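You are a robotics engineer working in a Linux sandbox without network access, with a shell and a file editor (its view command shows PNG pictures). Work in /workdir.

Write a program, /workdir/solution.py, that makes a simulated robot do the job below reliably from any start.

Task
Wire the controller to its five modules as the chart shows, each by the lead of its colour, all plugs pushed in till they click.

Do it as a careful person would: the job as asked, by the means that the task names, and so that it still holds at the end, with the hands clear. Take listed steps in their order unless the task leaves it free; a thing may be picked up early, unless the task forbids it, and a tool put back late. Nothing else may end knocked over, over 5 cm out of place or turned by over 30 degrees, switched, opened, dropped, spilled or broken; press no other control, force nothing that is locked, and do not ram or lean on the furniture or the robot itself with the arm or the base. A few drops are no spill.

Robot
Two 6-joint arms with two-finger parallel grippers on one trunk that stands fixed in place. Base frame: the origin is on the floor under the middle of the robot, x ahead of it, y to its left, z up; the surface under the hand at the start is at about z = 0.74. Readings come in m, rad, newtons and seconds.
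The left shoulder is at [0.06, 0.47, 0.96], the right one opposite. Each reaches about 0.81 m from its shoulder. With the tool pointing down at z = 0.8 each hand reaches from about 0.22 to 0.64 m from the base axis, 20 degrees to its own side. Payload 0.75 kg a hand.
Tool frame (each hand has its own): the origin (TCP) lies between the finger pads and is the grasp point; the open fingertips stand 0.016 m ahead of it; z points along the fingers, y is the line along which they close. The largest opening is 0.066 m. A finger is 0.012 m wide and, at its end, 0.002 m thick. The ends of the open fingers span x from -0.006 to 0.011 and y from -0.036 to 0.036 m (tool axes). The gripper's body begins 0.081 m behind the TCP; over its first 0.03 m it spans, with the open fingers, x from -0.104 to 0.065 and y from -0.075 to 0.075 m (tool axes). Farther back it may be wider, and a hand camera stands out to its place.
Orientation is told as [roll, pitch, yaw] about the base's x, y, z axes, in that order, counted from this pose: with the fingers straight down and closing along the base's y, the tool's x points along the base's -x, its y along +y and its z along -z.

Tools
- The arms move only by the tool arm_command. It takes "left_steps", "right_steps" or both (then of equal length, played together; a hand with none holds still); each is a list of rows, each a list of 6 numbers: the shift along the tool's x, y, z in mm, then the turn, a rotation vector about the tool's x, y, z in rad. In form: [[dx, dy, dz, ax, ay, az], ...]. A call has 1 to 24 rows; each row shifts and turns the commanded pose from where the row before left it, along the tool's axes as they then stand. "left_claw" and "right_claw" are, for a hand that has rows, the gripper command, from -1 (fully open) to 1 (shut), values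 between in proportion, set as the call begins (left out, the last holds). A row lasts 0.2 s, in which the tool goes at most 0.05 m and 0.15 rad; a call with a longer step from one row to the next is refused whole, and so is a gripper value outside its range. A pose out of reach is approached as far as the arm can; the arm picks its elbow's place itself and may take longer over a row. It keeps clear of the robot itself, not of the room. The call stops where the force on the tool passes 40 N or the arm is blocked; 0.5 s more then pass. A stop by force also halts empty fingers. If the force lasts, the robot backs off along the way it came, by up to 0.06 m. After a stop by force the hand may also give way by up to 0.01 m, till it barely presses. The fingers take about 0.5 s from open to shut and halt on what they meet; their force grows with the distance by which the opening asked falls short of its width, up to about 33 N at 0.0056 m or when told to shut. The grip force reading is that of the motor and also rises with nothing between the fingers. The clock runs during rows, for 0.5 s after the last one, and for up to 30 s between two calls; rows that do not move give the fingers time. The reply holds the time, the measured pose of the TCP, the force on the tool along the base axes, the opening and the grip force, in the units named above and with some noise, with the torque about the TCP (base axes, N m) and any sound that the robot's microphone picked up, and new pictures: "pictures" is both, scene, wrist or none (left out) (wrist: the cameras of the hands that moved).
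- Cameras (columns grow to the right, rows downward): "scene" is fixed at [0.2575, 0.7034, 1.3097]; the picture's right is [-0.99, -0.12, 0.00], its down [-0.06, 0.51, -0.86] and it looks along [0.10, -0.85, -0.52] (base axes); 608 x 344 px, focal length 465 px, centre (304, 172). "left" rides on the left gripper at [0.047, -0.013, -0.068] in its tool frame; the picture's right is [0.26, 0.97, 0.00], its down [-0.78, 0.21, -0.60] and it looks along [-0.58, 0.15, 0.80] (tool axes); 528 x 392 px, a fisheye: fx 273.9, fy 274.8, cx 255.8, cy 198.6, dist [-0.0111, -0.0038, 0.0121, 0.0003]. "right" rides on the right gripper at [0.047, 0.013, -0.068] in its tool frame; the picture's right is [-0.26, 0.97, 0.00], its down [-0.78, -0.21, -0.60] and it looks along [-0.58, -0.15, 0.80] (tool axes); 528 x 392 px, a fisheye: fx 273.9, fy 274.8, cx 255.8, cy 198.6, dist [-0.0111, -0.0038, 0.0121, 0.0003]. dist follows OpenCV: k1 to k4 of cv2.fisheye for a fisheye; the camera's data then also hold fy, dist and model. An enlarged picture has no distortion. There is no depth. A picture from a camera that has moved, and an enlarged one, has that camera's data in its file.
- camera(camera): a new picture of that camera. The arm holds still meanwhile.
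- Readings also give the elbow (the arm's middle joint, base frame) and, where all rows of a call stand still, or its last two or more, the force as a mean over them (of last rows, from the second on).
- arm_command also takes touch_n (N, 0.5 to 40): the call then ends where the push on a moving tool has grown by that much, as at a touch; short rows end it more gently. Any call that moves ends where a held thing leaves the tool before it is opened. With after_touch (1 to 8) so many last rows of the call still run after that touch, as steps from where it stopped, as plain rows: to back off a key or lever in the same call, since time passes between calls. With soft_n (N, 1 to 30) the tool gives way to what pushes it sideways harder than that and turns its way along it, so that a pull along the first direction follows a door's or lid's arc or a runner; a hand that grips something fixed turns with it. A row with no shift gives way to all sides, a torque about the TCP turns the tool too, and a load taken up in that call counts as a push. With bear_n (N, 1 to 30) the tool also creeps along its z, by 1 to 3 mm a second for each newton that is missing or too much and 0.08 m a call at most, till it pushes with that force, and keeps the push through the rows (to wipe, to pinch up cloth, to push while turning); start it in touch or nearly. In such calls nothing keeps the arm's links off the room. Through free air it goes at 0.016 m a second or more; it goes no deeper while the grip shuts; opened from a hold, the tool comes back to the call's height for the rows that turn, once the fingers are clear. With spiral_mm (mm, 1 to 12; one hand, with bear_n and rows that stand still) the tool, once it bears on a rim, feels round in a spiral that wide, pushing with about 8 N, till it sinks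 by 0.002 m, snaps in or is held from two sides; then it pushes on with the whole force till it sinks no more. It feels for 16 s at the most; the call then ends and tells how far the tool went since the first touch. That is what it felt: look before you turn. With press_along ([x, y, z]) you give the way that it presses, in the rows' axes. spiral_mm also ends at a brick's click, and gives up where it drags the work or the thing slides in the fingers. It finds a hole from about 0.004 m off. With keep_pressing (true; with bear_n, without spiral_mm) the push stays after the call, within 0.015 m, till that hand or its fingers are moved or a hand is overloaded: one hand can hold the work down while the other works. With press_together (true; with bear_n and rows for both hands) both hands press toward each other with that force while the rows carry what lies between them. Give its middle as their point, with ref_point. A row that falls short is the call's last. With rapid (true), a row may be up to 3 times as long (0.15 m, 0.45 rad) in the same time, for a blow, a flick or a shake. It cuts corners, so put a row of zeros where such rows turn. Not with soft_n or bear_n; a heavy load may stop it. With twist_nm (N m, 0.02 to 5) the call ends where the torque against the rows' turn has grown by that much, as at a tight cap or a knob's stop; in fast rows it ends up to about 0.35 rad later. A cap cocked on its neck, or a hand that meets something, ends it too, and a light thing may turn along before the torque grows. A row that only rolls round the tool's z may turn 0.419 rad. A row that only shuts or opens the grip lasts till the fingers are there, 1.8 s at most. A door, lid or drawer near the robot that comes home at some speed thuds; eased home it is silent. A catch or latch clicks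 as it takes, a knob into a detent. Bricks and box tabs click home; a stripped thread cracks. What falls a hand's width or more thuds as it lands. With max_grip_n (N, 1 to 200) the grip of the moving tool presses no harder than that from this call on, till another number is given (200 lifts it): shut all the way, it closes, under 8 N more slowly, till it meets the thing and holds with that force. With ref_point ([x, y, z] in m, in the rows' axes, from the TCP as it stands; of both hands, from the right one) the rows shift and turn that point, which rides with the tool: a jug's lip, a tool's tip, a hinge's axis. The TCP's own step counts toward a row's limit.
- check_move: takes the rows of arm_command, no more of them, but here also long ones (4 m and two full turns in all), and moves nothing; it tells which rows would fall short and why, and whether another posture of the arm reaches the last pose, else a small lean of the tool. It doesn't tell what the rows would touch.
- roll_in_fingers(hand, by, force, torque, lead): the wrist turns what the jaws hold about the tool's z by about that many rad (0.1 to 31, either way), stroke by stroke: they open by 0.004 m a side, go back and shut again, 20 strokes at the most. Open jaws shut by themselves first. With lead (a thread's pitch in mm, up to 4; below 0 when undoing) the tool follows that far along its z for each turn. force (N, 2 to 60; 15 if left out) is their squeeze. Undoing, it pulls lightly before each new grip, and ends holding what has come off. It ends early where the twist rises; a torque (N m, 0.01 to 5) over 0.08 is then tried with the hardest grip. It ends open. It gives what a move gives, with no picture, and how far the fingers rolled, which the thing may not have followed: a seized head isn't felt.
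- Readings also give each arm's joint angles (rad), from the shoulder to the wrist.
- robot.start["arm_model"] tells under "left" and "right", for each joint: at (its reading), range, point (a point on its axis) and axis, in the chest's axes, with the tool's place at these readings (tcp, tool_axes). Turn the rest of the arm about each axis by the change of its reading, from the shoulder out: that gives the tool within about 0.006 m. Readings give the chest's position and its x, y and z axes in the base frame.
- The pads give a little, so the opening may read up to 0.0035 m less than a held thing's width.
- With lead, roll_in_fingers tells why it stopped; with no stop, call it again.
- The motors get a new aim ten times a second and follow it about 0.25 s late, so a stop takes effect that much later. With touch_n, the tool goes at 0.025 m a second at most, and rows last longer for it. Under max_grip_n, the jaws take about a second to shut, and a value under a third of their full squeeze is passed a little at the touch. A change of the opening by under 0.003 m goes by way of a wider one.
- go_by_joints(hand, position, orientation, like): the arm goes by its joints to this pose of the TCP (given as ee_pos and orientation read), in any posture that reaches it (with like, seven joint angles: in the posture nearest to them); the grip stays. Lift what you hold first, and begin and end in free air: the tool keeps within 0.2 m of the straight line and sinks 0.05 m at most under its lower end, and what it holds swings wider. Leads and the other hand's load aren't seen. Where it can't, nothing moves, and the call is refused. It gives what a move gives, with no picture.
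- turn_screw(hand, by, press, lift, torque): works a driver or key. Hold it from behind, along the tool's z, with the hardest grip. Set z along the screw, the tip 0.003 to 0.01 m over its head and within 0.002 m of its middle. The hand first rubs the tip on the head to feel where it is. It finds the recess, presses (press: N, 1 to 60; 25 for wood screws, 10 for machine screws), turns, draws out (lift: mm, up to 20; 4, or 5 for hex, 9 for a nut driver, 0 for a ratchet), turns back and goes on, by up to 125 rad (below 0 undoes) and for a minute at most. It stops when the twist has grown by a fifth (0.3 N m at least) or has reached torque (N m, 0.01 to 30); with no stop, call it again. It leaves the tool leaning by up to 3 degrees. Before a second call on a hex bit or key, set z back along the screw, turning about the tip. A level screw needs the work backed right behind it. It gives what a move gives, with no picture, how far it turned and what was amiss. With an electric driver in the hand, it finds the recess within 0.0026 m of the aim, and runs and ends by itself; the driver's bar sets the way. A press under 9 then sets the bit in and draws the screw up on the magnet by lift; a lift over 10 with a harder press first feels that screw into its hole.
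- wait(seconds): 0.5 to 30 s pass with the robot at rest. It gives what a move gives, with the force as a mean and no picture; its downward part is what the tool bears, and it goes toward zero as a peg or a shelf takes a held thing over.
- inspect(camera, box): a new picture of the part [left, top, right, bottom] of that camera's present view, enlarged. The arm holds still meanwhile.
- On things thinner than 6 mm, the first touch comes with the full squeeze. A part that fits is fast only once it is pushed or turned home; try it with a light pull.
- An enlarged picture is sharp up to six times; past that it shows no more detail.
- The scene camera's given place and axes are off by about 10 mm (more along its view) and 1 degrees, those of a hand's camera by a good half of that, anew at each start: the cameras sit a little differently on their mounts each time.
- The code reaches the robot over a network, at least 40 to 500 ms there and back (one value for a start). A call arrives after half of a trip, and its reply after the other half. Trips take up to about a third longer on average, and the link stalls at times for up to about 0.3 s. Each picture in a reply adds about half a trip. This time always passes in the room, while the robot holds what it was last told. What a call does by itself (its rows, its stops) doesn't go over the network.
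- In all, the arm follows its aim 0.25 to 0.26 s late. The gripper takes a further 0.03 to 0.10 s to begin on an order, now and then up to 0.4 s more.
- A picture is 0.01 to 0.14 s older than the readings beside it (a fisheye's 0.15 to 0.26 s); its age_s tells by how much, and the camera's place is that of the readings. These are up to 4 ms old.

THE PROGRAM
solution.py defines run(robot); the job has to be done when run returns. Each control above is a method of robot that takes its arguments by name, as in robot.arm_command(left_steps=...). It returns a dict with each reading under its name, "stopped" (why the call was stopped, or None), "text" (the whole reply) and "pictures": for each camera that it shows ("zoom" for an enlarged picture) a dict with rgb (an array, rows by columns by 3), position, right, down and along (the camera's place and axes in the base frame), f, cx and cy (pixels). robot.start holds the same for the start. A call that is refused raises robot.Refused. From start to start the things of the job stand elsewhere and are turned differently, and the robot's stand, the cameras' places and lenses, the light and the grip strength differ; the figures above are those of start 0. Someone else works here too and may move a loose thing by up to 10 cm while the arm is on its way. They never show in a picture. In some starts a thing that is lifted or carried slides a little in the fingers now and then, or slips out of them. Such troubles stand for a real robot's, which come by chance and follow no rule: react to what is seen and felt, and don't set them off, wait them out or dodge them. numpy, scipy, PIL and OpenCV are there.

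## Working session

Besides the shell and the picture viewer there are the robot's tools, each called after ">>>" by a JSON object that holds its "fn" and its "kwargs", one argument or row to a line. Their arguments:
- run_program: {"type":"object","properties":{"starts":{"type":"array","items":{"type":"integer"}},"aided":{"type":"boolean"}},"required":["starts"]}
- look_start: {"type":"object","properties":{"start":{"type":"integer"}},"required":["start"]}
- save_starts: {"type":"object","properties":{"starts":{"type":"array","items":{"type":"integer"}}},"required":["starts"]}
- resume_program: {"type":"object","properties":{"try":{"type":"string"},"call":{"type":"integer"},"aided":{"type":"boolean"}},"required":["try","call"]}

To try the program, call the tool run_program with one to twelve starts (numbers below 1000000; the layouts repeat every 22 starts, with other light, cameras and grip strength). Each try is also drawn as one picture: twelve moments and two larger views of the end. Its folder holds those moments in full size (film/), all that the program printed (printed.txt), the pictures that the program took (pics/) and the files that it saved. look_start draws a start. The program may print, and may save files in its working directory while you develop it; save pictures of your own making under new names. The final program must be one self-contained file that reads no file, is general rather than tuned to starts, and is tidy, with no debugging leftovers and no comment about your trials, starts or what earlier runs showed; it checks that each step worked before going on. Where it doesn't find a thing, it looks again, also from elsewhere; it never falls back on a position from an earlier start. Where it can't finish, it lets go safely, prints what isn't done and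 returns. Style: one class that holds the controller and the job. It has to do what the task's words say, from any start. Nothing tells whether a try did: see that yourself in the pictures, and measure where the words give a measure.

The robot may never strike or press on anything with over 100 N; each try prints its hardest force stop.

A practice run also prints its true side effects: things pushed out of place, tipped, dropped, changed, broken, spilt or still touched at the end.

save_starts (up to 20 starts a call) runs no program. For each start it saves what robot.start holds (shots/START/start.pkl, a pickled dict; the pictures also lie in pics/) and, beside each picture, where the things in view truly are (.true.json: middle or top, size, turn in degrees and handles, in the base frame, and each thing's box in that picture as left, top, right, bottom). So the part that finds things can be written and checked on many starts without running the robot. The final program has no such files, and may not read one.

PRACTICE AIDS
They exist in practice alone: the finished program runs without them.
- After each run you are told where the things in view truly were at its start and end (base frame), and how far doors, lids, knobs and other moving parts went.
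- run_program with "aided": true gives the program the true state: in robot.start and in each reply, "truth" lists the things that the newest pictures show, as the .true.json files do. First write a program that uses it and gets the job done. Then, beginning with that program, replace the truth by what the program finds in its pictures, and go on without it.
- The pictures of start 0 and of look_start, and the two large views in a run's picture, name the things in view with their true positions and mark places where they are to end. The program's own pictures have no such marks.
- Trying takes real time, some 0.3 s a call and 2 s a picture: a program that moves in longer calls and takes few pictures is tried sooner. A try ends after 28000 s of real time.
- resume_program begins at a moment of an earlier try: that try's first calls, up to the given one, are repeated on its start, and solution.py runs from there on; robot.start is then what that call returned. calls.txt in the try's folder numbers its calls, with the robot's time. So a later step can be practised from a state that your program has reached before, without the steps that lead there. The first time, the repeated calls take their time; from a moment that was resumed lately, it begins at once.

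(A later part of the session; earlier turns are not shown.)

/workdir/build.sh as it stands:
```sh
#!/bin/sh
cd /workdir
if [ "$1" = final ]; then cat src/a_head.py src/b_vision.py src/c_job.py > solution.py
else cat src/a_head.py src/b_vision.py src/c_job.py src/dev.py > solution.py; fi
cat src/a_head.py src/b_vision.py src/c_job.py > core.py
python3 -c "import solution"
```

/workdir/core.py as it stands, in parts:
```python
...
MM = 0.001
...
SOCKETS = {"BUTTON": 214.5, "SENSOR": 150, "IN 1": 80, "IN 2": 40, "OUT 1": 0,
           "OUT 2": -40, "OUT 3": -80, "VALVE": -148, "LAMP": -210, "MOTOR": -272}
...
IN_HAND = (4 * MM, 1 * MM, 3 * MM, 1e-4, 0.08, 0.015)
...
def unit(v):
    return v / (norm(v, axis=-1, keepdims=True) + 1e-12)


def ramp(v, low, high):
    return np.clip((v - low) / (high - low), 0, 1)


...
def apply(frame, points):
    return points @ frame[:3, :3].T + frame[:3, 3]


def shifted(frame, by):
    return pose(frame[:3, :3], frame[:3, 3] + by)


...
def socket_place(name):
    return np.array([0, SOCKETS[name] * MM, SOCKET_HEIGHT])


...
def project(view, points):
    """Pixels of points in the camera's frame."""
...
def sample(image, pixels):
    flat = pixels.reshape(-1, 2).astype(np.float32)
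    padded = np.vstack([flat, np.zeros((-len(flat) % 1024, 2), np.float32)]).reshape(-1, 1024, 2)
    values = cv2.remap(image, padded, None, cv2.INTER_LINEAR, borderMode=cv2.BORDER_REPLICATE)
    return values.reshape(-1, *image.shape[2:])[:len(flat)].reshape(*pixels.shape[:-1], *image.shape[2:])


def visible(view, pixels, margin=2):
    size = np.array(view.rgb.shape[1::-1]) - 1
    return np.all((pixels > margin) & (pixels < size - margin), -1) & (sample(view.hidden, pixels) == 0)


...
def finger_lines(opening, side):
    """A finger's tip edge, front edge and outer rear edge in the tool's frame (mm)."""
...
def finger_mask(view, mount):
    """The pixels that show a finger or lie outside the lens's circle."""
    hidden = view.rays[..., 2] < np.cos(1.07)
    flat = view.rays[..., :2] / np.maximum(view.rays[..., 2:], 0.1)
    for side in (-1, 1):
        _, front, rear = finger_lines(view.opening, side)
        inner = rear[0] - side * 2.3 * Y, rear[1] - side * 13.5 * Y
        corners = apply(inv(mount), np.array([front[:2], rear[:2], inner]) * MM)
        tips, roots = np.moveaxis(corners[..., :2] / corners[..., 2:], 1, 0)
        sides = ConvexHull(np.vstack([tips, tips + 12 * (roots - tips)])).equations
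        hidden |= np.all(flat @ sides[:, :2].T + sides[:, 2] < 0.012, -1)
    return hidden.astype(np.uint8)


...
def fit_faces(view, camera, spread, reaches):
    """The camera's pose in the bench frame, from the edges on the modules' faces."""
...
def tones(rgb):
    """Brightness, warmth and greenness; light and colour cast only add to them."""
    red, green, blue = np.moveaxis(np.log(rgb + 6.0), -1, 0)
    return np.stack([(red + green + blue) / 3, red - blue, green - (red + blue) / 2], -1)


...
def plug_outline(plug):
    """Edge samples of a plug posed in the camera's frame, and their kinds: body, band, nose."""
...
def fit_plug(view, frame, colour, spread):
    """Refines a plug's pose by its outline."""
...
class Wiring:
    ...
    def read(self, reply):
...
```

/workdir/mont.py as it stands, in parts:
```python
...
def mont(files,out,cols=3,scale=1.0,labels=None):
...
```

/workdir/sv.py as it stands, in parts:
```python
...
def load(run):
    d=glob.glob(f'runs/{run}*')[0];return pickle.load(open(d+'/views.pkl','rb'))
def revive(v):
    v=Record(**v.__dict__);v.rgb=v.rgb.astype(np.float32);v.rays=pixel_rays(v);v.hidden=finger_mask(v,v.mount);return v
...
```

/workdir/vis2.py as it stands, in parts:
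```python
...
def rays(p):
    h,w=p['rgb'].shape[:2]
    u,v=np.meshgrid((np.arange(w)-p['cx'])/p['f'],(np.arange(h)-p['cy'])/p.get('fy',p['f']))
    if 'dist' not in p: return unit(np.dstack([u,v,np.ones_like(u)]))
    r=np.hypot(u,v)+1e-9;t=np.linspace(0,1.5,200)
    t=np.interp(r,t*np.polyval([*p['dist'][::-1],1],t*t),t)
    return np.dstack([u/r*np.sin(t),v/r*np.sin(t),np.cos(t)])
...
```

View /workdir/tmp/m.png

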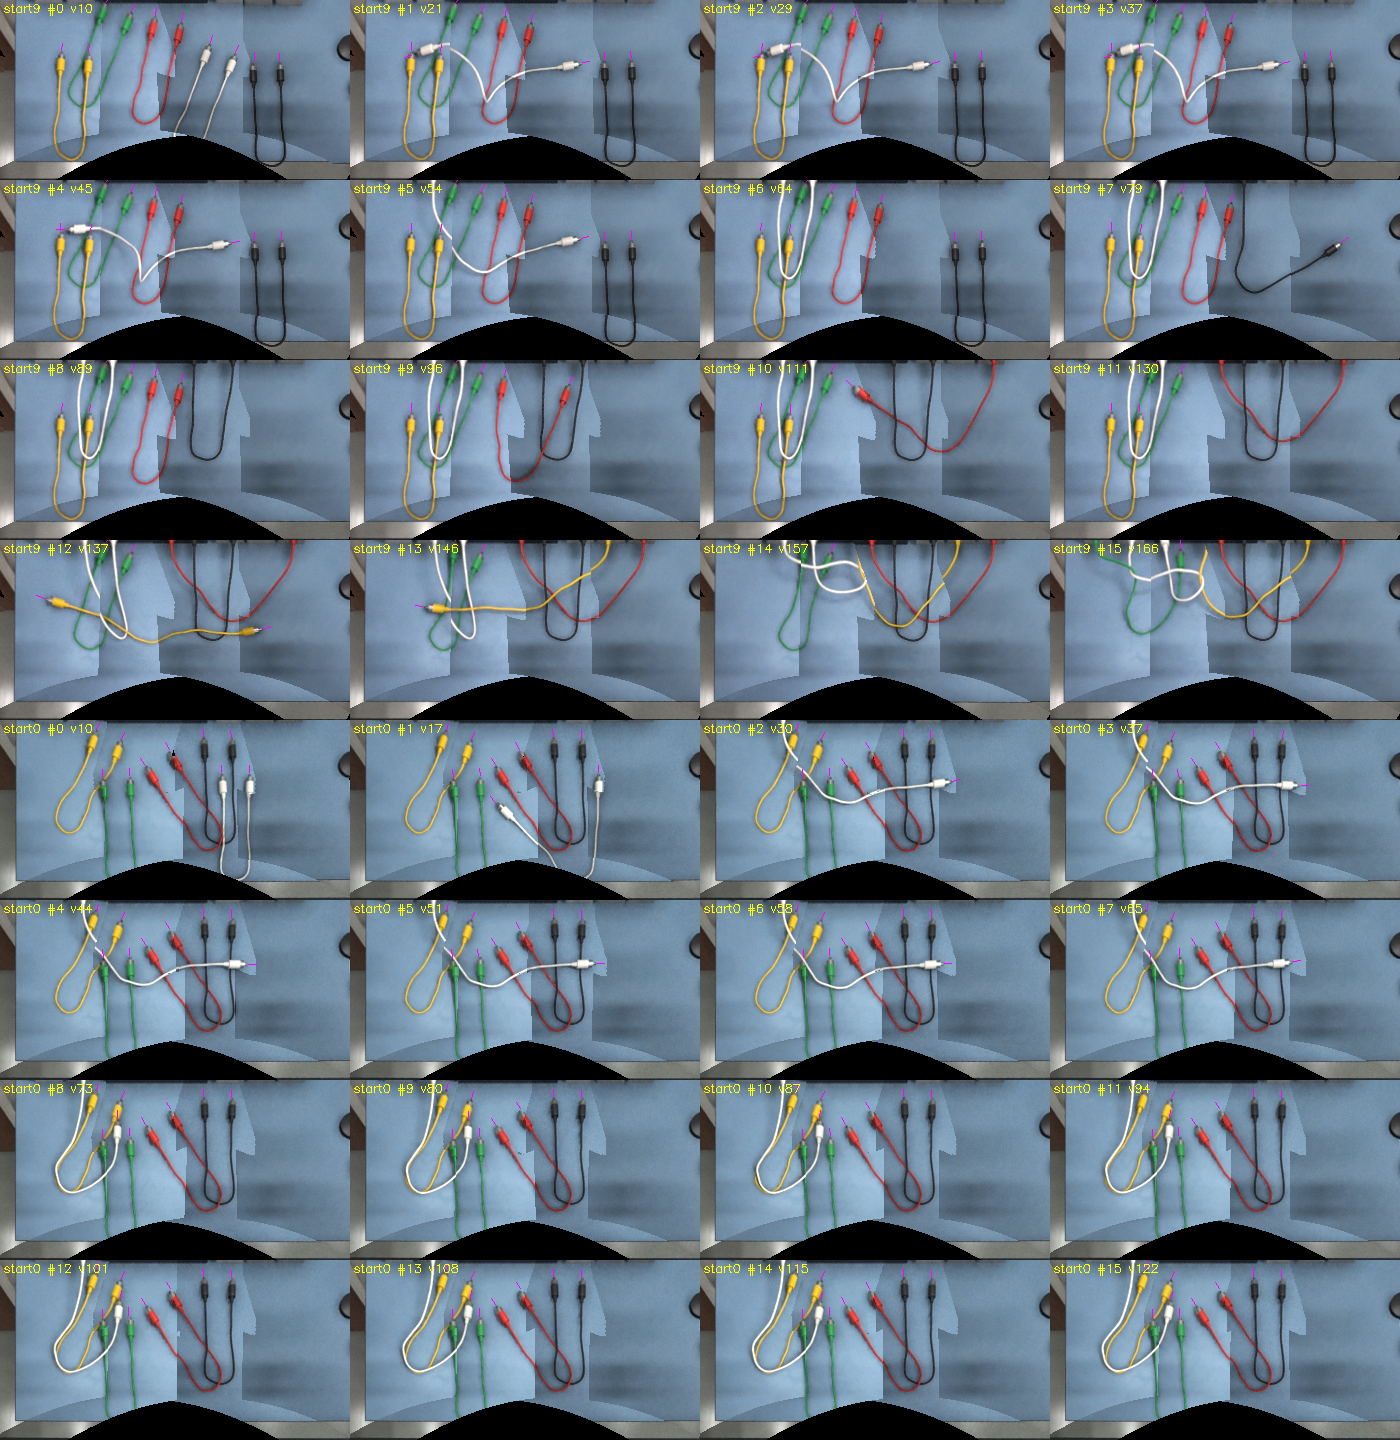

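```bash
cd /workdir && grep "failed\|  pick\|held" runs/015_start0/log.txt | cut -c1-150 | head -24; python3 sv.py 015_start0 22,24,33,40,68,69,75,76 4 0.7
```

```text
[24 43s v10]   pick right 20
[36 65s v13]    held [-1.1  0.3 15. ] tilt 19.1 [25, 25, 24, 26, 6, 18]
[49 96s v17]   pick left 20
[58 113s v20]    held [-2.3 -0.3 14. ] tilt 20.0 [21, 22, 22, 21, 6, 15]
[66 127s v22]    line 21 l tip [-22.9  -0.6  -0.7] corr [-0.6  0.  -0.8] 1 0.2 held [-2.3 -0.4 13.8] 20 19
[66 127s v22]    line 22 l tip [-1.1 -0.3 -0.2] corr [-0.9  0.  -1. ] 12 0.86 held [-2.2 -0.5 13.6] 20 19
[75 141s v24]    line 23 l tip [-8.4  0.2  0.6] corr [-1.  -0.  -1.1] 9 0.75 held [-2.1 -0.5 13.4] 20 18
[75 141s v24]    line 24 l tip [ 0.6 -0.1 -0.1] corr [-1.1  0.  -1.2] 12 0.8 held [-2.  -0.5 13.3] 20 19
[86 158s v26]    line 25 l tip [-7.8 -1.3 -0.1] corr [-0.8  0.  -0.9] 9 0.82 held [-1.8 -0.6 12.7] 19 19
[86 158s v26]    line 26 l tip [-0.3  0.3  0.7] corr [-1.1  0.  -1.1] 12 0.8 held [-1.7 -0.6 12.6] 19 20
[102 191s v30]   pick left 36
[113 211s v33]    in hand failed [13, 14, 12, 13, 8, 8] 0.0134
[127 239s v37]   pick left 36
[139 261s v40]    in hand failed [8, 8, 9, 2, 11, 7] 0.0133
[153 290s v44]   pick left 36
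[163 309s v47]    in hand failed [16, 15, 10, 4, 10, 9] 0.0134
[177 337s v51]   pick left 36
[190 361s v54]    in hand failed [14, 14, 14, 16, 9, 10] 0.0134
[204 389s v58]   pick left 36
[215 410s v61]    in hand failed [14, 13, 15, 14, 7, 8] 0.0133
[229 438s v65]   pick left 28
[241 461s v68]    held [-0.9 -0.3 14.6] tilt 27.3 [22, 22, 22, 22, 8, 8]
[244 467s v69]    in hand failed [17, 17, 16, 13, 8, 7] 0.0134
[258 496s v73]   pick left 20
```

View /workdir/tmp/m.png

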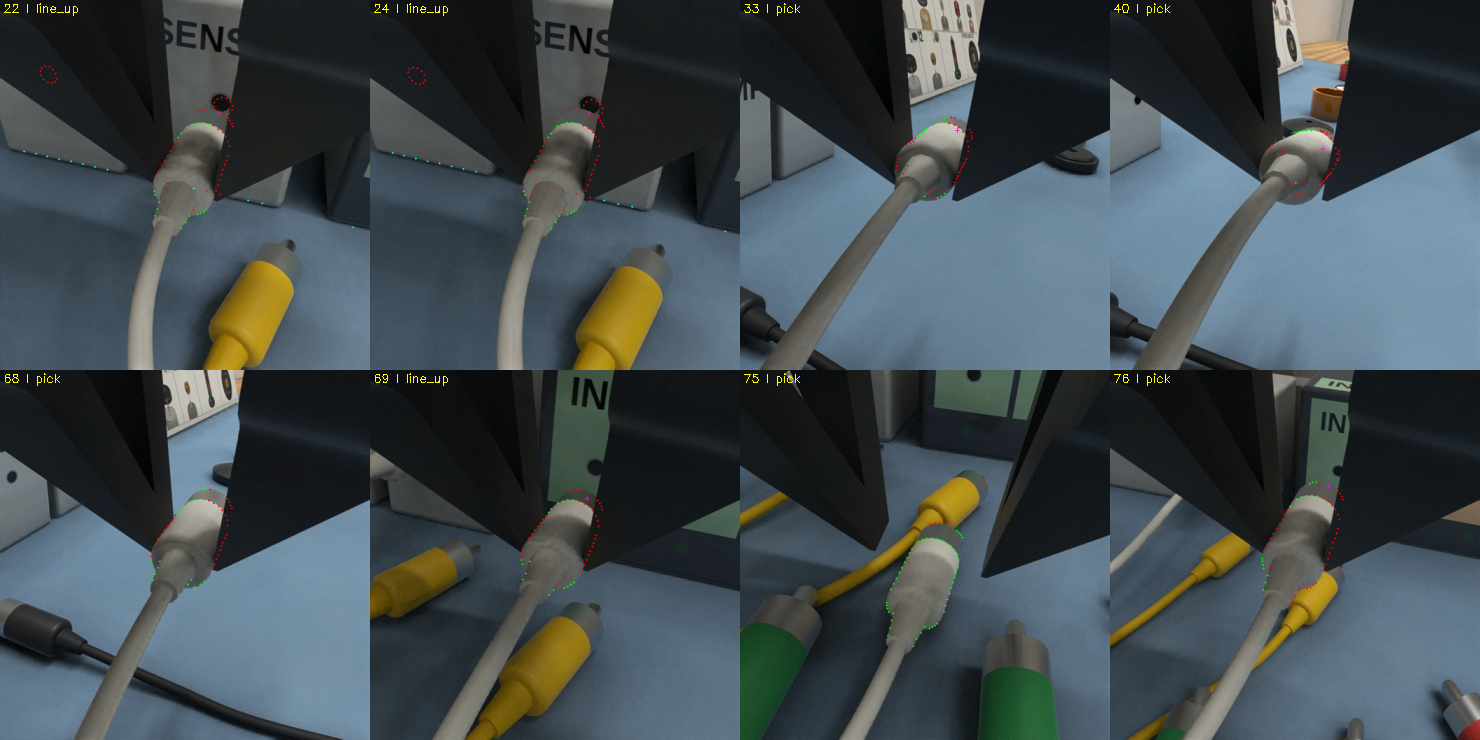

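```bash
cd /workdir && cat > ps.py <<'E'
import re,sys,glob
for f in sorted(glob.glob(f'runs/{sys.argv[1]}*/log.txt')):
    cur=[];name=''
    def flush():
        global cur
        if cur: print(f.split('/')[1][4:],name,' '.join(cur))
        cur=[]
    for l in open(f):
        if 'HANDLE' in l: flush();name=l.split()[4][0]+' '+' '.join(l.split(')')[1].split()[:2]).replace('False','')
        elif '  pick' in l: name+=' '+' '.join(l.split()[4:6])
        elif '   line' in l: 
            flush();last=l
        elif '   push' in l:
            n=[float(x) for x in re.findall(r'-?\d+\.\d*',l.split('push')[1])]
            if not cur: 
                m=[float(x) for x in re.findall(r'-?\d+\.\d*',last.split('tip')[1])];cur.append('tip(%.1f,%.1f) c(%.1f,%.1f,%.1f) |'%tuple(m[1:6]))
            cur.append('%.1f/%.0f'%(n[0],-n[6]))
        elif 'HEARD' in l or 'STOP' in l: cur.append(l.split('] ')[1].strip()[:10].replace('HEARD ',''))
    flush()
E
python3 ps.py 015 | cut -c1-170
```

```text
start0 w SENSOR  left 20 tip(-0.3,-0.2) c(-0.9,0.0,-1.0) | 0.2/10 0.6/21 0.9/26 0.0/-1
start0 w SENSOR  left 20 tip(-0.1,-0.1) c(-1.1,0.0,-1.2) | -0.4/11 0.2/21 0.9/30 -0.1/1
start0 w SENSOR  left 20 tip(0.3,0.7) c(-1.1,0.0,-1.1) | 0.5/9 4.6/16 6.0/24 snap 8.9/24 8.7/-3
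start12 w SENSOR  left 20 tip(0.8,0.4) c(0.5,-0.5,-2.0) | 2.6/7 6.4/14 snap 10.2/19 10.4/1
start12 w IN 1 left 20 tip(-0.2,0.9) c(0.3,-0.8,-1.9) | 2.4/8 6.8/16 snap 11.0/20 10.7/-1
start12 b OUT 3 right 20 tip(0.6,0.1) c(-1.1,0.5,-1.3) | 0.8/9 1.4/19 0.9/-2
start12 b OUT 3 right 20 tip(0.4,0.4) c(-1.5,0.0,-1.1) | 0.4/9 0.9/19 1.1/28 0.5/-3
start12 b OUT 3 right 20 tip(0.7,-0.3) c(-1.3,-0.1,-1.2) | 0.7/9 1.2/20 0.5/2
start12 b OUT 3 right 20 tip(1.6,0.2) c(-1.5,0.7,-1.0) | 0.5/9 0.9/16 0.3/-2
start12 b OUT 3 right 20 tip(-1.1,0.2) c(-1.5,0.4,-1.2) | 0.5/12 0.9/16 0.3/2
start12 b OUT 3 right 20 tip(-0.2,-0.3) c(-1.7,-0.0,-1.3) | 0.4/10 1.0/20 0.4/-2
start12 b OUT 3 right 20 tip(0.4,-3.4) c(-1.2,0.5,-1.5) | 0.8/9 1.4/16 0.9/-2
start12 b OUT 3 right 20 tip(1.1,-0.3) c(-1.1,-2.5,-2.0) | 0.8/7 1.2/17 1.6/27 0.7/0
start12 b OUT 3 right 20 tip(-0.3,-0.4) c(-1.1,-2.7,-1.7) | 0.8/9 1.3/18 0.8/2
start12 b OUT 3 right 20 tip(-0.5,-0.4) c(-1.1,-2.4,-1.5) | 0.7/9 1.3/19 1.6/26 0.6/-3
start12 b OUT 3 right 20 tip(-0.4,0.1) c(-1.7,-0.6,-0.7) | -2.0/10 -2.9/-2
start12 b OUT 3 right 20 tip(1.6,0.2) c(-1.3,-0.1,-1.5) | -2.2/12 2.0/16 1.3/-2
start12 b OUT 3 right 20 tip(2.4,-0.0) c(-1.4,-0.0,-1.2) | -0.8/8 -2.5/-0
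start12 b OUT 3 right 20 tip(-0.3,-1.0) c(-1.3,-0.0,-1.2) | 1.3/8 2.1/21 7.2/23 7.9/-4
start12 b OUT 3 right 20 tip(-0.5,0.1) c(-1.0,-2.6,-1.7) | 0.8/8 1.1/17 0.6/-3
start12 b OUT 3 right 20 tip(-2.4,-0.5) c(-1.2,-2.5,-1.7) | 0.5/8 1.1/19 0.6/-3
start12 b OUT 3 right 20 tip(0.8,0.4) c(-1.4,0.4,-1.1) | 0.5/10 1.0/18 0.5/-2
start12 b OUT 3 right 20 tip(0.4,0.2) c(-0.9,-2.7,-1.6) | 0.8/8 1.1/18 0.9/-3
start12 b OUT 3 right 20 tip(0.1,0.7) c(-0.7,-2.5,-1.9) | 1.2/9 1.4/16 0.9/-2
start12 b OUT 3 right 20 tip(-0.6,-0.1) c(-0.9,-2.5,-1.6) | 0.7/9 1.2/18 1.7/28 0.8/2
start12 b OUT 3 right 20 tip(0.9,-0.0) c(-1.1,1.2,-1.4) | 0.8/9 1.2/20 1.7/26 0.9/-1
start12 b OUT 3 right 20 tip(-1.1,-0.1) c(-1.6,-0.0,-1.0) | 0.5/9 0.6/17 1.4/24 0.4/-2
start12 b OUT 3 right 20 tip(-0.6,-0.3) c(-1.3,-0.7,-1.5) | 0.6/8 1.1/18 1.5/30 0.6/1
start12 b OUT 3 right 20 tip(0.1,0.3) c(-1.5,-0.1,-0.7) | 0.5/9 0.9/18 0.5/2
start12 b OUT 3 right 20 tip(-5.4,-3.0) c(-1.1,-2.6,-1.8) | 0.9/9 1.1/21 0.6/1
start12 b OUT 3 right 20 tip(-0.2,0.1) c(-1.1,-0.5,-1.1) | 0.8/8 1.5/14 1.0/1
start12 b OUT 3 right 20 tip(-3.4,0.3) c(-1.0,-2.7,-1.7) | 1.1/8 1.5/16 1.1/-3
start12 b OUT 3 right 20 tip(0.6,0.2) c(-1.4,0.7,-1.4) | 0.8/9 1.3/19 0.8/-2
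start12 b OUT 3 right 20 tip(-0.6,0.7) c(-1.3,-0.0,-1.4) | 0.6/7 1.3/15 0.9/-2
start12 b OUT 3 right 20 tip(0.0,0.6) c(-1.4,-2.6,-1.8) | 0.4/4 0.9/17 0.4/-1
start12 b OUT 3 right 20 tip(0.1,0.0) c(-1.1,-2.6,-1.8) | 1.0/8 1.3/17 0.9/-2
start12 b OUT 3 right 20 tip(-3.1,-0.9) c(-1.0,-2.5,-1.4) | 1.9/8 2.5/20 6.9/24 snap 10.4/19 9.8/-2
start12 b VALVE  right 20 tip(-0.9,-0.6) c(-0.8,-0.6,-1.1) | 1.4/8 2.0/17 2.5/26 1.4/3
start12 b VALVE  right 20 tip(-0.2,-1.0) c(-1.0,0.6,-0.9) | 1.3/6 1.7/18 1.0/-0
start12 b VALVE  right 20 tip(-0.1,-0.7) c(-0.8,0.4,-0.7) | 1.7/8 2.0/18 2.7/22 2.1/-2
start12 b VALVE  right 20 tip(-0.3,-0.4) c(-1.5,-0.0,-1.1) | 0.7/11 1.2/20 1.7/32 0.0/4
start12 b VALVE  right 20 tip(-0.7,-0.4) c(-1.6,0.0,-1.1) | 0.5/9 0.8/18 1.4/30 0.5/-1
start12 b VALVE  right 20 tip(-0.6,-1.0) c(-1.1,-0.0,-1.3) | 1.1/8 1.8/19 1.9/28 0.9/2
start12 b VALVE  right 20 tip(-0.4,-0.7) c(-1.1,-0.0,-1.1) | 1.1/7 1.6/18 1.9/30 1.2/-3
start12 b VALVE  right 20 tip(0.8,0.6) c(-1.1,-0.0,-1.1) | 1.2/7 1.7/17 1.9/28 1.0/0
start12 b VALVE  right 20 tip(0.0,0.7) c(-0.7,0.4,-0.6) | 1.7/8 2.0/18 2.2/27 1.4/0
start12 b VALVE  right 20 tip(0.9,-0.1) c(-0.7,0.6,-1.0) | 1.2/6 2.1/18 2.3/25 1.2/3
start12 b VALVE  right 20 tip(0.4,0.1) c(-1.2,0.3,-0.9) | 0.9/8 1.4/19 0.6/3
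start12 b VALVE  right 20 tip(-1.1,-0.4) c(-0.7,-0.3,-1.2) | 1.6/7 2.0/17 2.5/27 1.2/2
start12 b VALVE  right 20 tip(-0.7,0.7) c(-1.7,-1.3,-0.8) | 0.7/8 1.0/20 0.1/2
start12 b VALVE  right 20 tip(-0.5,-0.0) c(-0.8,-0.5,-0.7) | 1.4/8 1.9/16 2.3/26 0.9/3
start12 b VALVE  right 20 tip(-0.5,-0.3) c(-0.8,0.5,-1.2) | 1.4/8 1.8/19 2.1/29 1.1/2
start18 w SENSOR  left 20 tip(1.0,-0.2) c(0.4,-0.1,-1.2) | 1.2/10 5.3/17 7.1/24 snap 10.1/21 9.7/0
start18 w IN 1 left 28 tip(-0.1,-1.2) c(0.5,-0.0,-1.9) | 3.6/6 4.4/17 snap 12.6/20 12.4/-1
start18 b OUT 3 right 20 tip(-0.3,-0.4) c(-1.5,-1.7,-1.7) | 2.8/11 5.9/14 snap 10.6/23 10.3/1
start18 b VALVE  right 20 tip(0.5,-0.5) c(0.7,-1.5,-3.3) | 2.4/8 8.0/14 snap 12.8/12 12.8/-5
start18 r MOTOR  right 20 pop
start18 r MOTOR  right 20 tip(0.5,-0.9) c(-1.3,-1.5,-2.6) | 4.2/6 5.8/15 25.4/11 24.9/5
start18 r MOTOR  right 20 tip(0.3,0.1) c(-1.1,-1.4,-2.6) | 3.5/6 4.0/19 4.5/30 4.7/26 snap 14.9/23 14.7/-1
start18 r OUT 2 left 20 tip(-0.8,0.7) c(0.4,-0.4,-2.0) | 2.4/8 7.3/14 snap 11.9/24 11.6/-1
start18 y LAMP  right 20 tip(-0.5,-0.3) c(-1.1,-1.3,-2.4) | 4.5/7 4.9/17 5.4/26 STOP stopp
start18 y LAMP  right 20 tip(0.1,-0.9) c(0.1,-0.7,-3.1) | 3.3/5 7.3/11 snap 12.4/16 12.5/2
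start18 y OUT 1 left 20 tip(-0.1,-0.7) c(1.1,-0.5,-2.0) | 3.9/5 8.2/12 11.3/16 snap 13.9/11 13.8/-0
start18 g BUTTON  left 20 tip(0.0,-0.4) c(0.3,-1.0,-1.9) | 3.3/7 7.2/16 snap 11.8/19 11.6/-0
start3 w SENSOR  left 20 tip(0.2,1.1) c(0.6,-1.2,-0.9) | 1.6/8 2.4/19 6.6/24 snap 9.5/20 9.3/-2
start3 w IN 1 left 20 tip(-0.6,0.6) c(1.7,-1.1,-2.5) | 4.0/6 10.6/10 11.9/16 12.7/17 14.2/14 14.1/-1
start3 w IN 1 left 20 tip(-0.9,0.7) c(1.1,-1.3,-1.9) | 3.5/6 8.5/12 10.8/19 snap 14.8/12 14.7/2
start3 b OUT 3 right 20 tip(0.6,1.0) c(-0.6,-0.6,-0.8) | 2.6/7 6.6/15 snap 11.4/20 11.3/-3
start3 b VALVE  right 20 tip(-0.4,-0.1) c(-0.9,-0.8,-0.9) | 1.8/7 2.3/17 2.5/23 3.5/29 2.9/-4
start3 b VALVE  right 20 tip(0.0,-0.2) c(0.2,-1.6,-2.8) | 2.8/5 7.1/14 snap 12.0/17 11.8/-1
start3 r MOTOR  right 20 tip(-0.1,-0.2) c(-0.5,-1.3,-2.9) | 4.3/5 7.5/13 snap 12.6/19 12.4/-0
start3 r OUT 2 right 20 tip(-1.9,-0.8) c(1.4,-1.3,-2.8) | 3.1/7 6.3/12 snap 12.2/17 12.1/-4
start7 w SENSOR  left 20 tip(-1.2,0.1) c(0.4,-0.5,-0.2) | 0.7/9 4.3/13 6.3/22 7.3/24 snap 11.9/20 11.7/-1
start7 w IN 1 left 20 tip(-0.6,-0.4) c(1.3,-0.1,-1.9) | 2.1/8 5.6/14 7.8/23 snap 10.2/19 10.0/-4
start7 b OUT 3 right 20 tip(0.3,-0.1) c(0.5,-1.6,-1.6) | 3.0/8 6.2/14 snap 11.8/21 11.5/1
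start7 b VALVE  right 20 tip(-0.1,-0.3) c(-0.3,-2.6,-1.7) | 2.1/7 5.4/14 snap 10.7/20 10.5/0
start7 r MOTOR  right 20 tip(5.3,-1.0) c(-0.2,-0.8,-1.8) | 0.1/5 -0.9/0
start7 r MOTOR  right 20 tip(7.6,1.2) c(-0.3,-0.6,-2.3) | 0.5/4 -0.3/-1
start7 r MOTOR  right 20 tip(5.0,2.0) c(-1.0,-1.4,-1.5) | 0.7/6 0.5/-2
start7 r MOTOR  right 20 tip(7.5,0.9) c(-0.7,0.7,-1.3) | 0.1/5 -2.0/2
start7 r MOTOR  right 20 tip(5.3,-0.2) c(-0.7,1.0,-1.2) | -0.3/6 -2.6/0
start7 r MOTOR  right 20 tip(-0.9,-0.2) c(-0.3,-1.7,-2.3) | 2.5/5 6.4/11 snap 11.6/17 11.5/-2
start7 r OUT 2 right 20 tip(-0.8,-0.7) c(-1.3,-1.5,-0.6) | 0.3/10 1.6/15 5.5/25 5.3/-0
start7 r OUT 2 right 20 tip(0.5,0.8) c(-1.2,-1.9,-0.3) | 1.0/5 1.1/21 0.7/8
start7 r OUT 2 right 20 tip(-0.6,0.0) c(-1.2,-1.9,-0.4) | 1.4/9 5.4/9 snap 10.1/27 9.8/2
start7 y LAMP  right 20 tip(-0.3,0.2) c(0.3,-1.7,-2.1) | 2.7/6 6.8/12 snap 11.9/20 11.7/-1
start7 y OUT 1 left 20 tip(0.6,-0.6) c(0.3,-0.6,-0.7) | 1.5/5 1.9/18 1.4/6
start7 y OUT 1 left 20 tip(0.2,-0.2) c(0.9,-0.1,-1.8) | 2.4/8 3.4/21 9.0/21 snap 11.3/7 11.0/7
start7 g BUTTON  left 20 tip(0.5,0.1) c(0.2,-0.6,-0.1) | 3.2/8 5.7/16 6.5/22 9.0/22 snap 12.8/24 12.8/2
start9 w SENSOR  left 20 tip(-0.3,-0.1) c(-0.2,-0.8,-2.6) | 2.5/6 4.3/15 5.1/24 9.0/27 24.7/25 23.9/-1
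start9 w SENSOR  left 20 tip(0.1,-0.7) c(0.3,0.0,-3.0) | 2.7/7 6.7/14 snap 12.3/20 11.9/1
start9 w IN 1 left 20 tip(-0.1,0.2) c(0.7,-0.3,-2.7) | 2.7/8 6.3/15 snap 10.5/19 10.5/4
start9 b OUT 3 right 20 tip(-0.3,1.1) c(-1.4,-1.6,0.8) | 0.8/10 1.0/13 0.7/-1
start9 b OUT 3 right 20 tip(-0.3,0.6) c(-1.5,-1.5,0.3) | 0.5/9 0.7/17 0.3/-6
start9 b OUT 3 right 20 tip(-0.8,0.4) c(-1.4,-1.4,0.3) | 1.4/9 5.2/17 6.3/19 snap 9.7/4 9.5/-6
start9 b VALVE  right 20 tip(0.6,0.1) c(-0.1,-1.1,-0.6) | 2.0/8 6.1/16 9.1/20 snap 10.9/8 10.6/1
start9 r MOTOR  right 20 tip(-0.1,-0.4) c(-0.6,0.0,-0.6) | 1.5/6 1.8/19 2.5/26 2.0/-3
start9 r MOTOR  right 20 tip(-0.6,0.7) c(-0.6,0.0,-0.6) | 1.4/6 2.1/19 3.7/26 3.3/1
start9 r MOTOR  right 20 tip(-0.0,-0.9) c(-0.9,-0.0,-0.6) | 2.1/9 5.6/15 snap 11.4/19 11.1/-1
start9 r OUT 2 left 20 tip(1.0,-2.1) c(-0.4,-0.5,-2.6) | 3.3/10 4.3/14 4.7/26 8.8/23 7.9/-6
start9 r OUT 2 left 20 tip(-0.1,-0.5) c(-0.3,-0.3,-2.9) | 2.8/9 4.4/19 4.8/18 4.1/-6
start9 r OUT 2 left 20 tip(0.5,-0.3) c(-0.1,-0.5,-3.0) | 2.5/7 6.2/16 snap 11.4/20 11.3/-4
start9 y LAMP  right 20 tip(-0.1,-0.4) c(-0.5,-0.0,-0.5) | 1.8/6 6.0/14 snap 11.2/18 11.0/-0
start9 y OUT 1 left 20 tip(-0.1,-0.1) c(0.7,-0.3,-3.2) | 3.4/7 6.8/13 snap 12.4/20 12.1/2
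start9 g BUTTON  left 20 tip(-0.6,-0.3) c(-1.3,-0.8,-1.7) | 4.5/6 5.1/18 snap 13.9/22 13.7/-3
start9 g IN 2 left 20 pop
start9 g IN 2 left 20 tip(-0.7,-0.0) c(0.4,-0.3,-2.9) | 2.4/6 7.1/16 snap 12.0/20 11.7/1
```

```bash
cd /workdir && cat > t24.py <<'E'
import sv,glob,mont,numpy as np,cv2,re
from core import *
def find_hole(view, name, plug):
    """How far from its expected place a socket's hole appears on the face, and how dark it is."""
    steps = np.arange(-17, 17.1, 0.5) * MM
    spots = steps[None, :, None] * Y + steps[:, None, None] * Z
    pixels = project(view, apply(inv(view.camera), socket_place(name) + spots))
    outline = project(view, plug_outline(inv(view.camera) @ plug)[0][:, 0])
    hidden = cv2.fillConvexPoly(view.hidden.copy(), cv2.convexHull(outline.astype(np.int32)), 1)
    seen = (visible(view, pixels) & (sample(hidden, pixels) == 0)).astype(np.float32)
    light = np.log(sample(cv2.GaussianBlur(view.rgb, (0, 0), 1.5), pixels).mean(2) + 6)
    offsets = spots[22:-22, 22:-22]
    radius = norm(offsets, axis=2) / MM
    parts = []
    for kernel in (radius < 2.7, (radius > 3.8) & (radius < 5.5)):
        kernel = (kernel / kernel.sum()).astype(np.float32)
        share, mean, square = (cv2.filter2D(seen * light ** k, -1, kernel, borderType=cv2.BORDER_CONSTANT) for k in range(3))
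        mean = mean / (share + 1e-3)
        parts.append((share, mean, np.sqrt(np.maximum(square / (share + 1e-3) - mean ** 2, 0))))
    (inner, dark, spotted), (outer, bright, uneven) = parts
    score = (bright - dark - spotted - uneven) * ramp(np.minimum(inner, outer), 0.15, 0.5) * (norm(spots, axis=2) < 11 * MM)
    best = np.unravel_index(np.argmax(score), score.shape)
    view.patch = light, seen, best
    return spots[best], score[best]
ims=[];R=[]
for d in sorted(glob.glob('runs/01[45]*')):
    V,_=sv.load(d[5:]);last=None;k=0
    for v in V:
        if 'line_up' in v.tag and hasattr(v,'held'):
            v=sv.revive(v);plug=v.camera@inv(v.mount)@v.held
            name=min(SOCKETS,key=lambda n:abs(SOCKETS[n]*MM-plug[1,3]))
            k=k+1 if name==last else 0;last=name
            if k>1: continue
            off,s=find_hole(v,name,plug)
            f=fit_faces(v,shifted(v.camera,-off),(3*MM,0.012),(4,3,2))
            R.append((s,d[9:],v.tag,name,off*1000,f.holes[name],v.notes[-1][5].get(name,0),f.hits,f.share))
            l,se,b=v.patch;im=np.dstack([np.exp(l)*1.5]*3).clip(0,255).astype(np.uint8);im[...,2][se==0]=120
            im=cv2.resize(im,None,fx=1.5,fy=1.5);cv2.circle(im,(int(b[1]*1.5),int(b[0]*1.5)),10,(0,255,0));im=np.ascontiguousarray(im[::-1,::-1]);cv2.putText(im,f'{s:.2f} {f.holes[name]}/{v.notes[-1][5].get(name,0)}',(1,10),0,0.35,(0,255,255));ims.append(im)
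o=np.argsort([r[0] for r in R]);print(len(R))
for i in o[:10]: print(R[i])
mont.mont([ims[i] for i in o[:90]],'tmp/m.png',15)
E
python3 t24.py
```

```text
Traceback (most recent call last):
  File "/workdir/t24.py", line 27, in <module>
    V,_=sv.load(d[5:]);last=None;k=0
        ~~~~~~~^^^^^^^
  File "/workdir/sv.py", line 5, in load
    d=glob.glob(f'runs/{run}*')[0];return pickle.load(open(d+'/views.pkl','rb'))
                                                      ~~~~^^^^^^^^^^^^^^^^^^^^^
FileNotFoundError: [Errno 2] No such file or directory: 'runs/014_start12/views.pkl'
```

View /workdir/tmp/m.png

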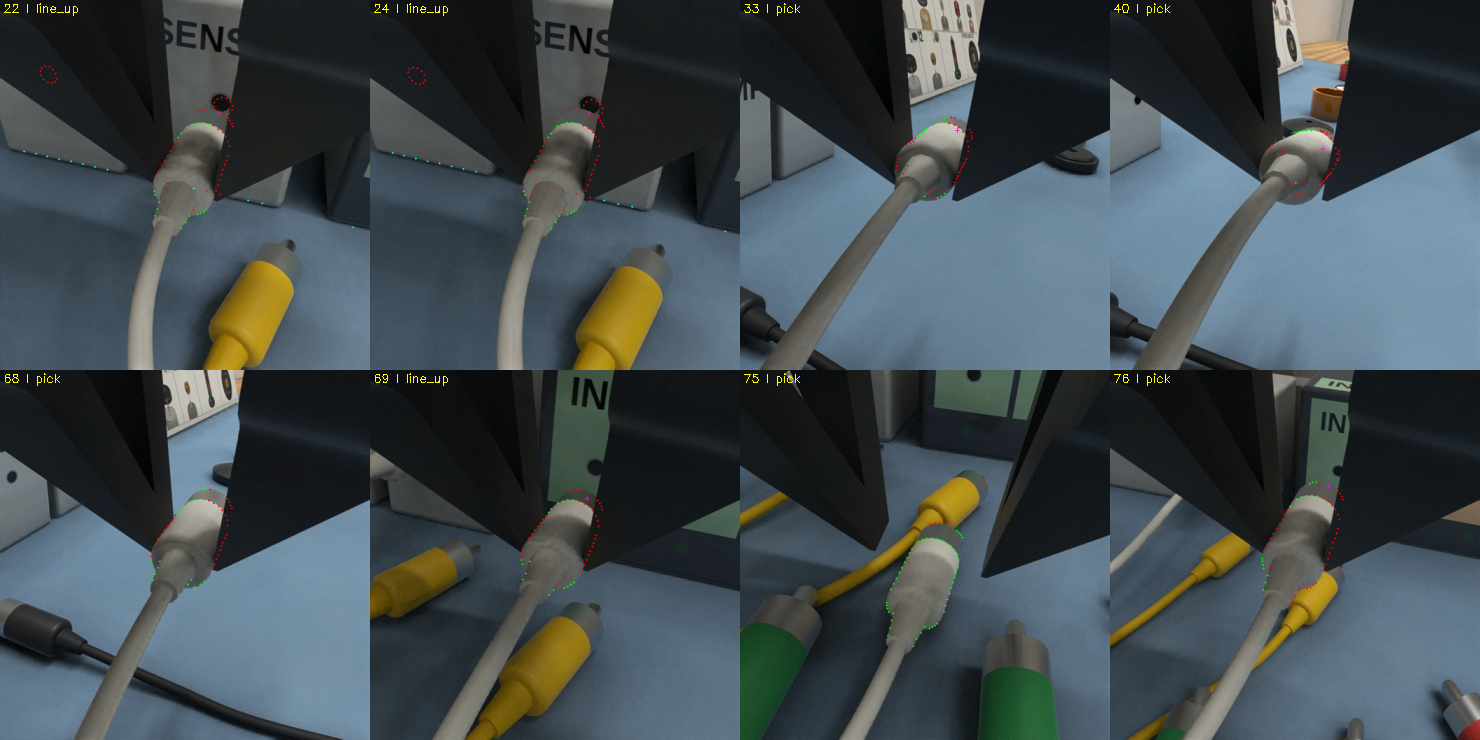

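```bash
cd /workdir && sed -i "s#runs/01\[45\]\*#runs/015*#" t24.py && python3 t24.py | cut -c1-200
```

```text
78
(np.float32(-0.0), 'start0', '21 l line_up', 'SENSOR', array([ -0., -17., -17.]), 0, 0, np.int64(0), np.float64(0.0))
(np.float32(-0.0), 'start0', '22 l line_up', 'SENSOR', array([ -0., -17., -17.]), 0, 0, np.int64(0), np.float64(0.0))
(np.float32(-0.0), 'start12', '58 r line_up', 'OUT 3', array([ -0., -17., -17.]), 4, 0, np.int64(5), np.float64(0.13513513513513514))
(np.float32(-0.0), 'start12', '59 r line_up', 'OUT 3', array([ -0., -17., -17.]), 0, 0, np.int64(5), np.float64(0.09259259259259259))
(np.float32(-0.0), 'start12', '254 r line_up', 'VALVE', array([ -0., -17., -17.]), 0, 0, np.int64(10), np.float64(0.2222222222222222))
(np.float32(-0.0), 'start12', '253 r line_up', 'VALVE', array([ -0., -17., -17.]), 0, 0, np.int64(3), np.float64(0.07692307692307693))
(np.float32(-0.0), 'start7', '21 l line_up', 'SENSOR', array([ -0., -17., -17.]), 0, 0, np.int64(0), np.float64(0.0))
(np.float32(-0.0), 'start7', '47 l line_up', 'IN 1', array([ -0., -17., -17.]), 0, 0, np.int64(2), np.float64(0.06666666666666667))
(np.float32(-0.0), 'start7', '77 r line_up', 'MOTOR', array([ -0., -17., -17.]), 0, 4, np.int64(0), np.float64(0.0))
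(np.float32(-0.0), 'start7', '168 l line_up', 'OUT 1', array([ -0., -17., -17.]), 0, 0, np.int64(6), np.float64(0.1935483870967742))
```

View /workdir/tmp/m.png

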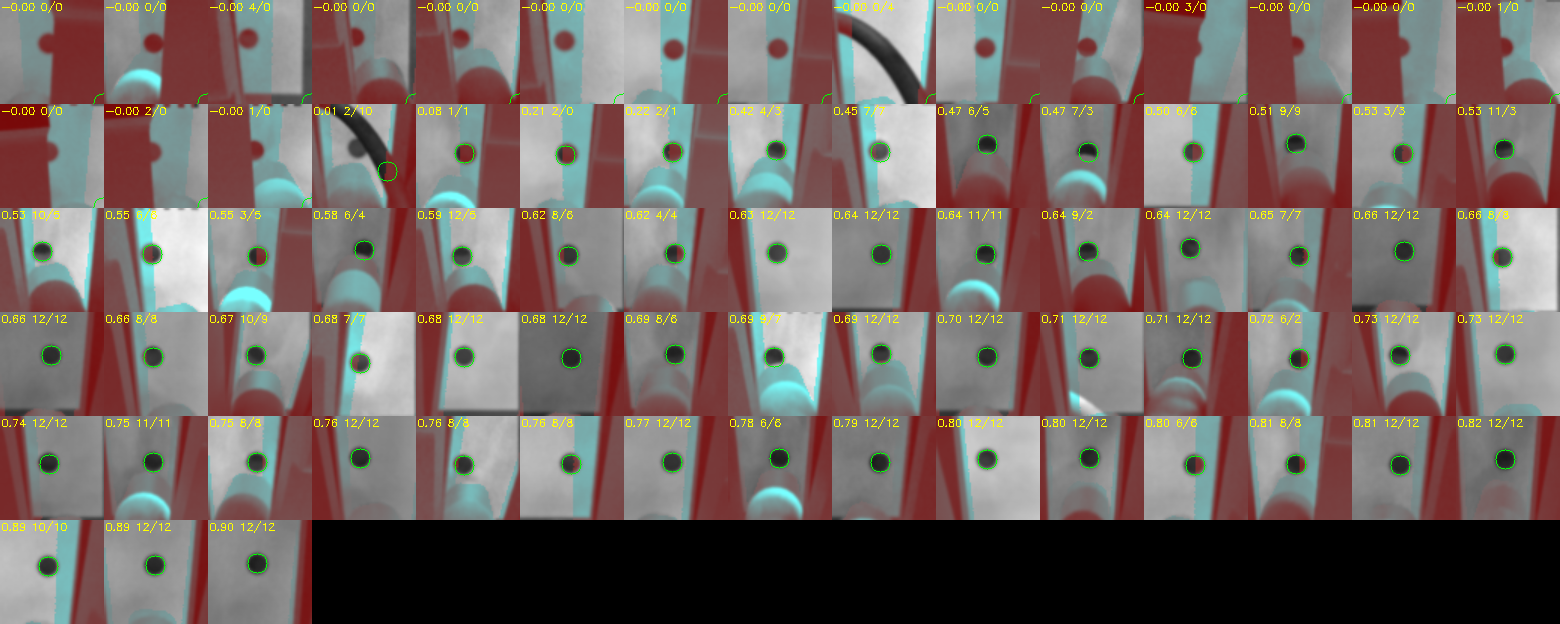

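```bash
cd /workdir && cat > t25.py <<'E'
import sv,glob,mont,numpy as np,cv2,sys
from core import *
def mask2(view, mount, inner, margin=0.006):
    hidden = view.rays[..., 2] < np.cos(1.07)
    flat = view.rays[..., :2] / np.maximum(view.rays[..., 2:], 0.1)
    for side in (-1, 1):
        _, front, rear = finger_lines(view.opening, side)
        inn = rear[0] - side * inner[0] * Y, rear[1] - side * inner[1] * Y
        corners = apply(inv(mount), np.array([front[:2], rear[:2], inn]) * MM)
        tips, roots = np.moveaxis(corners[..., :2] / corners[..., 2:], 1, 0)
        sides = ConvexHull(np.vstack([tips, tips + 12 * (roots - tips)])).equations
        hidden |= np.all(flat @ sides[:, :2].T + sides[:, 2] < margin, -1)
    return hidden.astype(np.uint8)
ims=[]
for run,n in (('015_start0',21),('015_start7',21),('015_start12',58),('015_start12',253),('015_start18',14),('015_start18',32),('015_start9',55),('015_start3',60)):
    V=sv.load(run)[0]
    while 'line_up' not in V[n-1].tag: n+=1
    v=sv.revive(V[n-1]);im=((v.rgb[:,:,::-1]/255)**0.6*255).astype(np.uint8).copy()
    for inner,c in (((2.3,13.5),(0,0,255)),((2.0,11.5),(0,255,0))):
        cs=cv2.findContours(mask2(v,v.mount,inner),cv2.RETR_LIST,cv2.CHAIN_APPROX_NONE)[0];cv2.drawContours(im,cs,-1,c,1)
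    ims.append(np.ascontiguousarray(im[::-1,::-1]));print(run,v.tag,v.mount[:3,3]*1000,v.opening)
mont.mont(ims,'tmp/m.png',4,0.72)
E
python3 t25.py
```

```text
015_start0 21 l line_up [ 47.16379653 -16.81705789 -62.72608576] 0.0133
015_start7 21 l line_up [ 49.76948069 -14.71416608 -72.18964102] 0.0134
015_start12 58 r line_up [ 46.46317647  14.81406653 -71.82486873] 0.0135
015_start12 253 r line_up [ 46.46317647  14.81406653 -71.82486873] 0.0135
015_start18 14 l line_up [ 42.59003271 -12.43353546 -70.03318114] 0.0133
015_start18 32 r line_up [ 44.28133372   7.16006745 -69.61825919] 0.0133
015_start9 58 l line_up [ 46.46342156  -7.11151237 -68.16745469] 0.0135
015_start3 67 r line_up [ 52.65612456  11.04453023 -65.60891308] 0.0135
```

View /workdir/tmp/m.png

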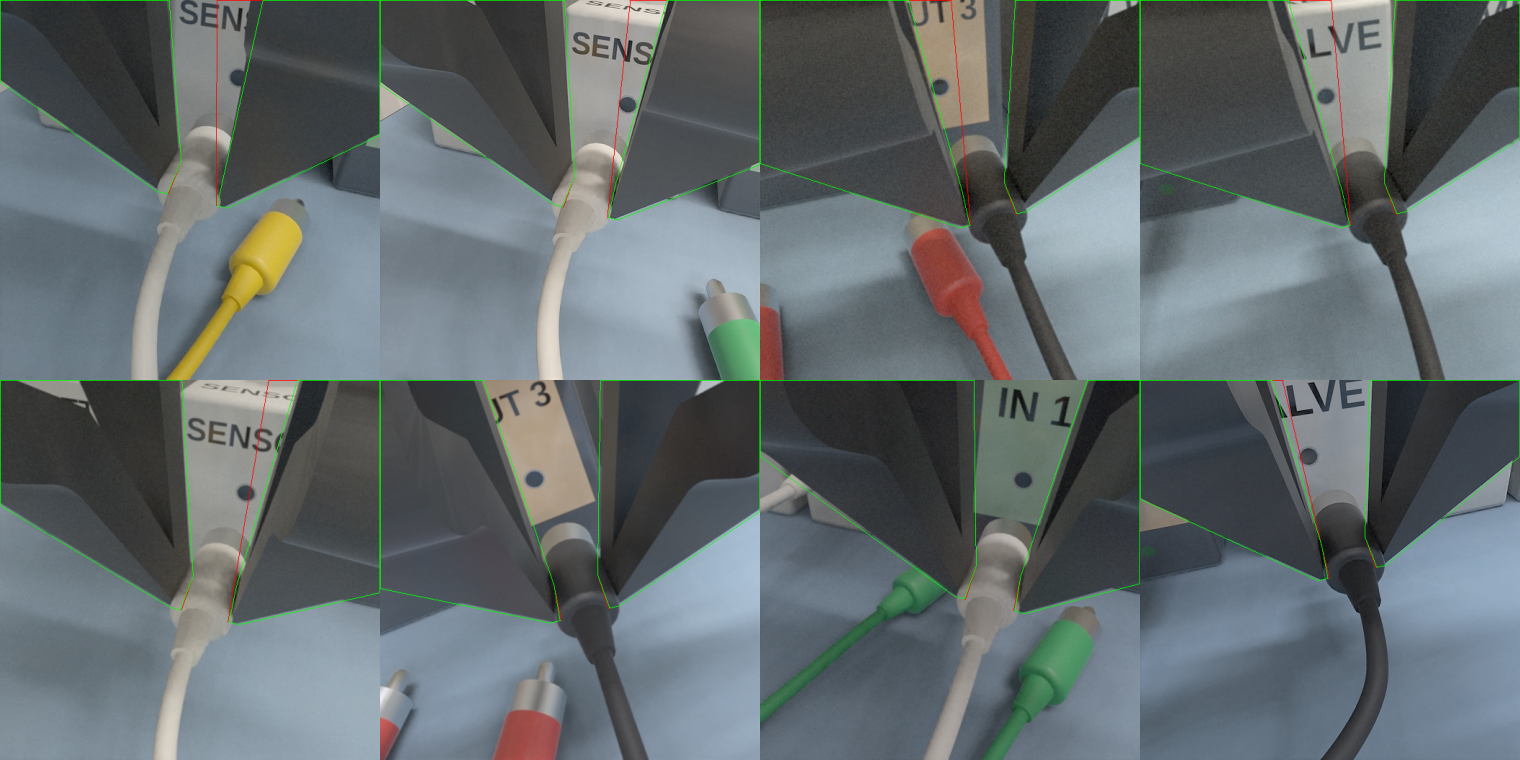

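```bash
cd /workdir && python3 - <<'E'
s=open('src/b_vision.py').read()
s=s.replace("rear[0] - side * 2.3 * Y, rear[1] - side * 13.5 * Y","rear[0] - side * 2 * Y, rear[1] - side * 11.7 * Y").replace("sides[:, 2] < 0.012","sides[:, 2] < 0.007")
open('src/b_vision.py','w').write(s)
E
sh build.sh; cat > t26.py <<'E'
import sv,glob,mont,numpy as np,cv2,pickle
from core import *
R=[]
for d in sorted(glob.glob('runs/015*')):
    V,_=sv.load(d[5:]);k=0
    for v in V:
        k=k+1 if 'line_up' in v.tag else 0
        if v.opening<0.017 and k<=1 and v.notes and v.notes[0][0]=='plug':
            best=max([n for n in v.notes if n[0]=='plug'],key=lambda n:n[2]);colour=best[5]
            v=sv.revive(v);f=fit_plug(v,best[1],colour,IN_HAND)
            R.append(Record(run=d[9:],v=v,colour=colour,f=f))
def caught(view,frame,colour):
    s,angle=np.meshgrid(np.arange(-13,4.1,1.0),np.linspace(-0.9,0.9,13))
    seen=inv(view.camera)@frame;centre,axis=seen[:3,3],seen[:3,0]
    facing=unit(axis*(centre@axis)-centre)
    pts=centre+(s[...,None]*axis+7.3*(np.cos(angle)[...,None]*facing+np.sin(angle)[...,None]*np.cross(axis,facing)))*MM
    px=project(view,pts);rgb=sample(cv2.GaussianBlur(view.rgb,(0,0),2),px);ok=visible(view,px)
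    t=tones(rgb/view.balance);t=t-np.median(t[ok],0)
    return rgb,ok,t
ims=[]
for r in R:
    rgb,ok,t=caught(r.v,r.f.frame,r.colour)
    r.c=np.percentile(norm(t[ok][:,1:],axis=1),92);r.l=np.percentile(t[ok][:,0],[8,92])
    p=project(r.v,(inv(r.v.camera)@r.f.frame)[:3,3])
    im=cv2.resize(cv2.getRectSubPix(r.v.rgb,(170,170),tuple(p)),(104,104))[::-1,::-1,::-1].astype(np.uint8).copy()
    cv2.putText(im,f'{r.c:.2f} {r.l[0]:.1f} {r.l[1]:.1f}',(1,10),0,0.35,(0,255,255));cv2.putText(im,f'{r.f.hits} {r.f.share:.2f}',(1,100),0,0.35,(0,255,255));r.im=im
R.sort(key=lambda r:(r.colour,-r.c))
mont.mont([r.im for r in R],'tmp/m.png',15);print(len(R))
E
python3 t26.py
```

```text
144
```

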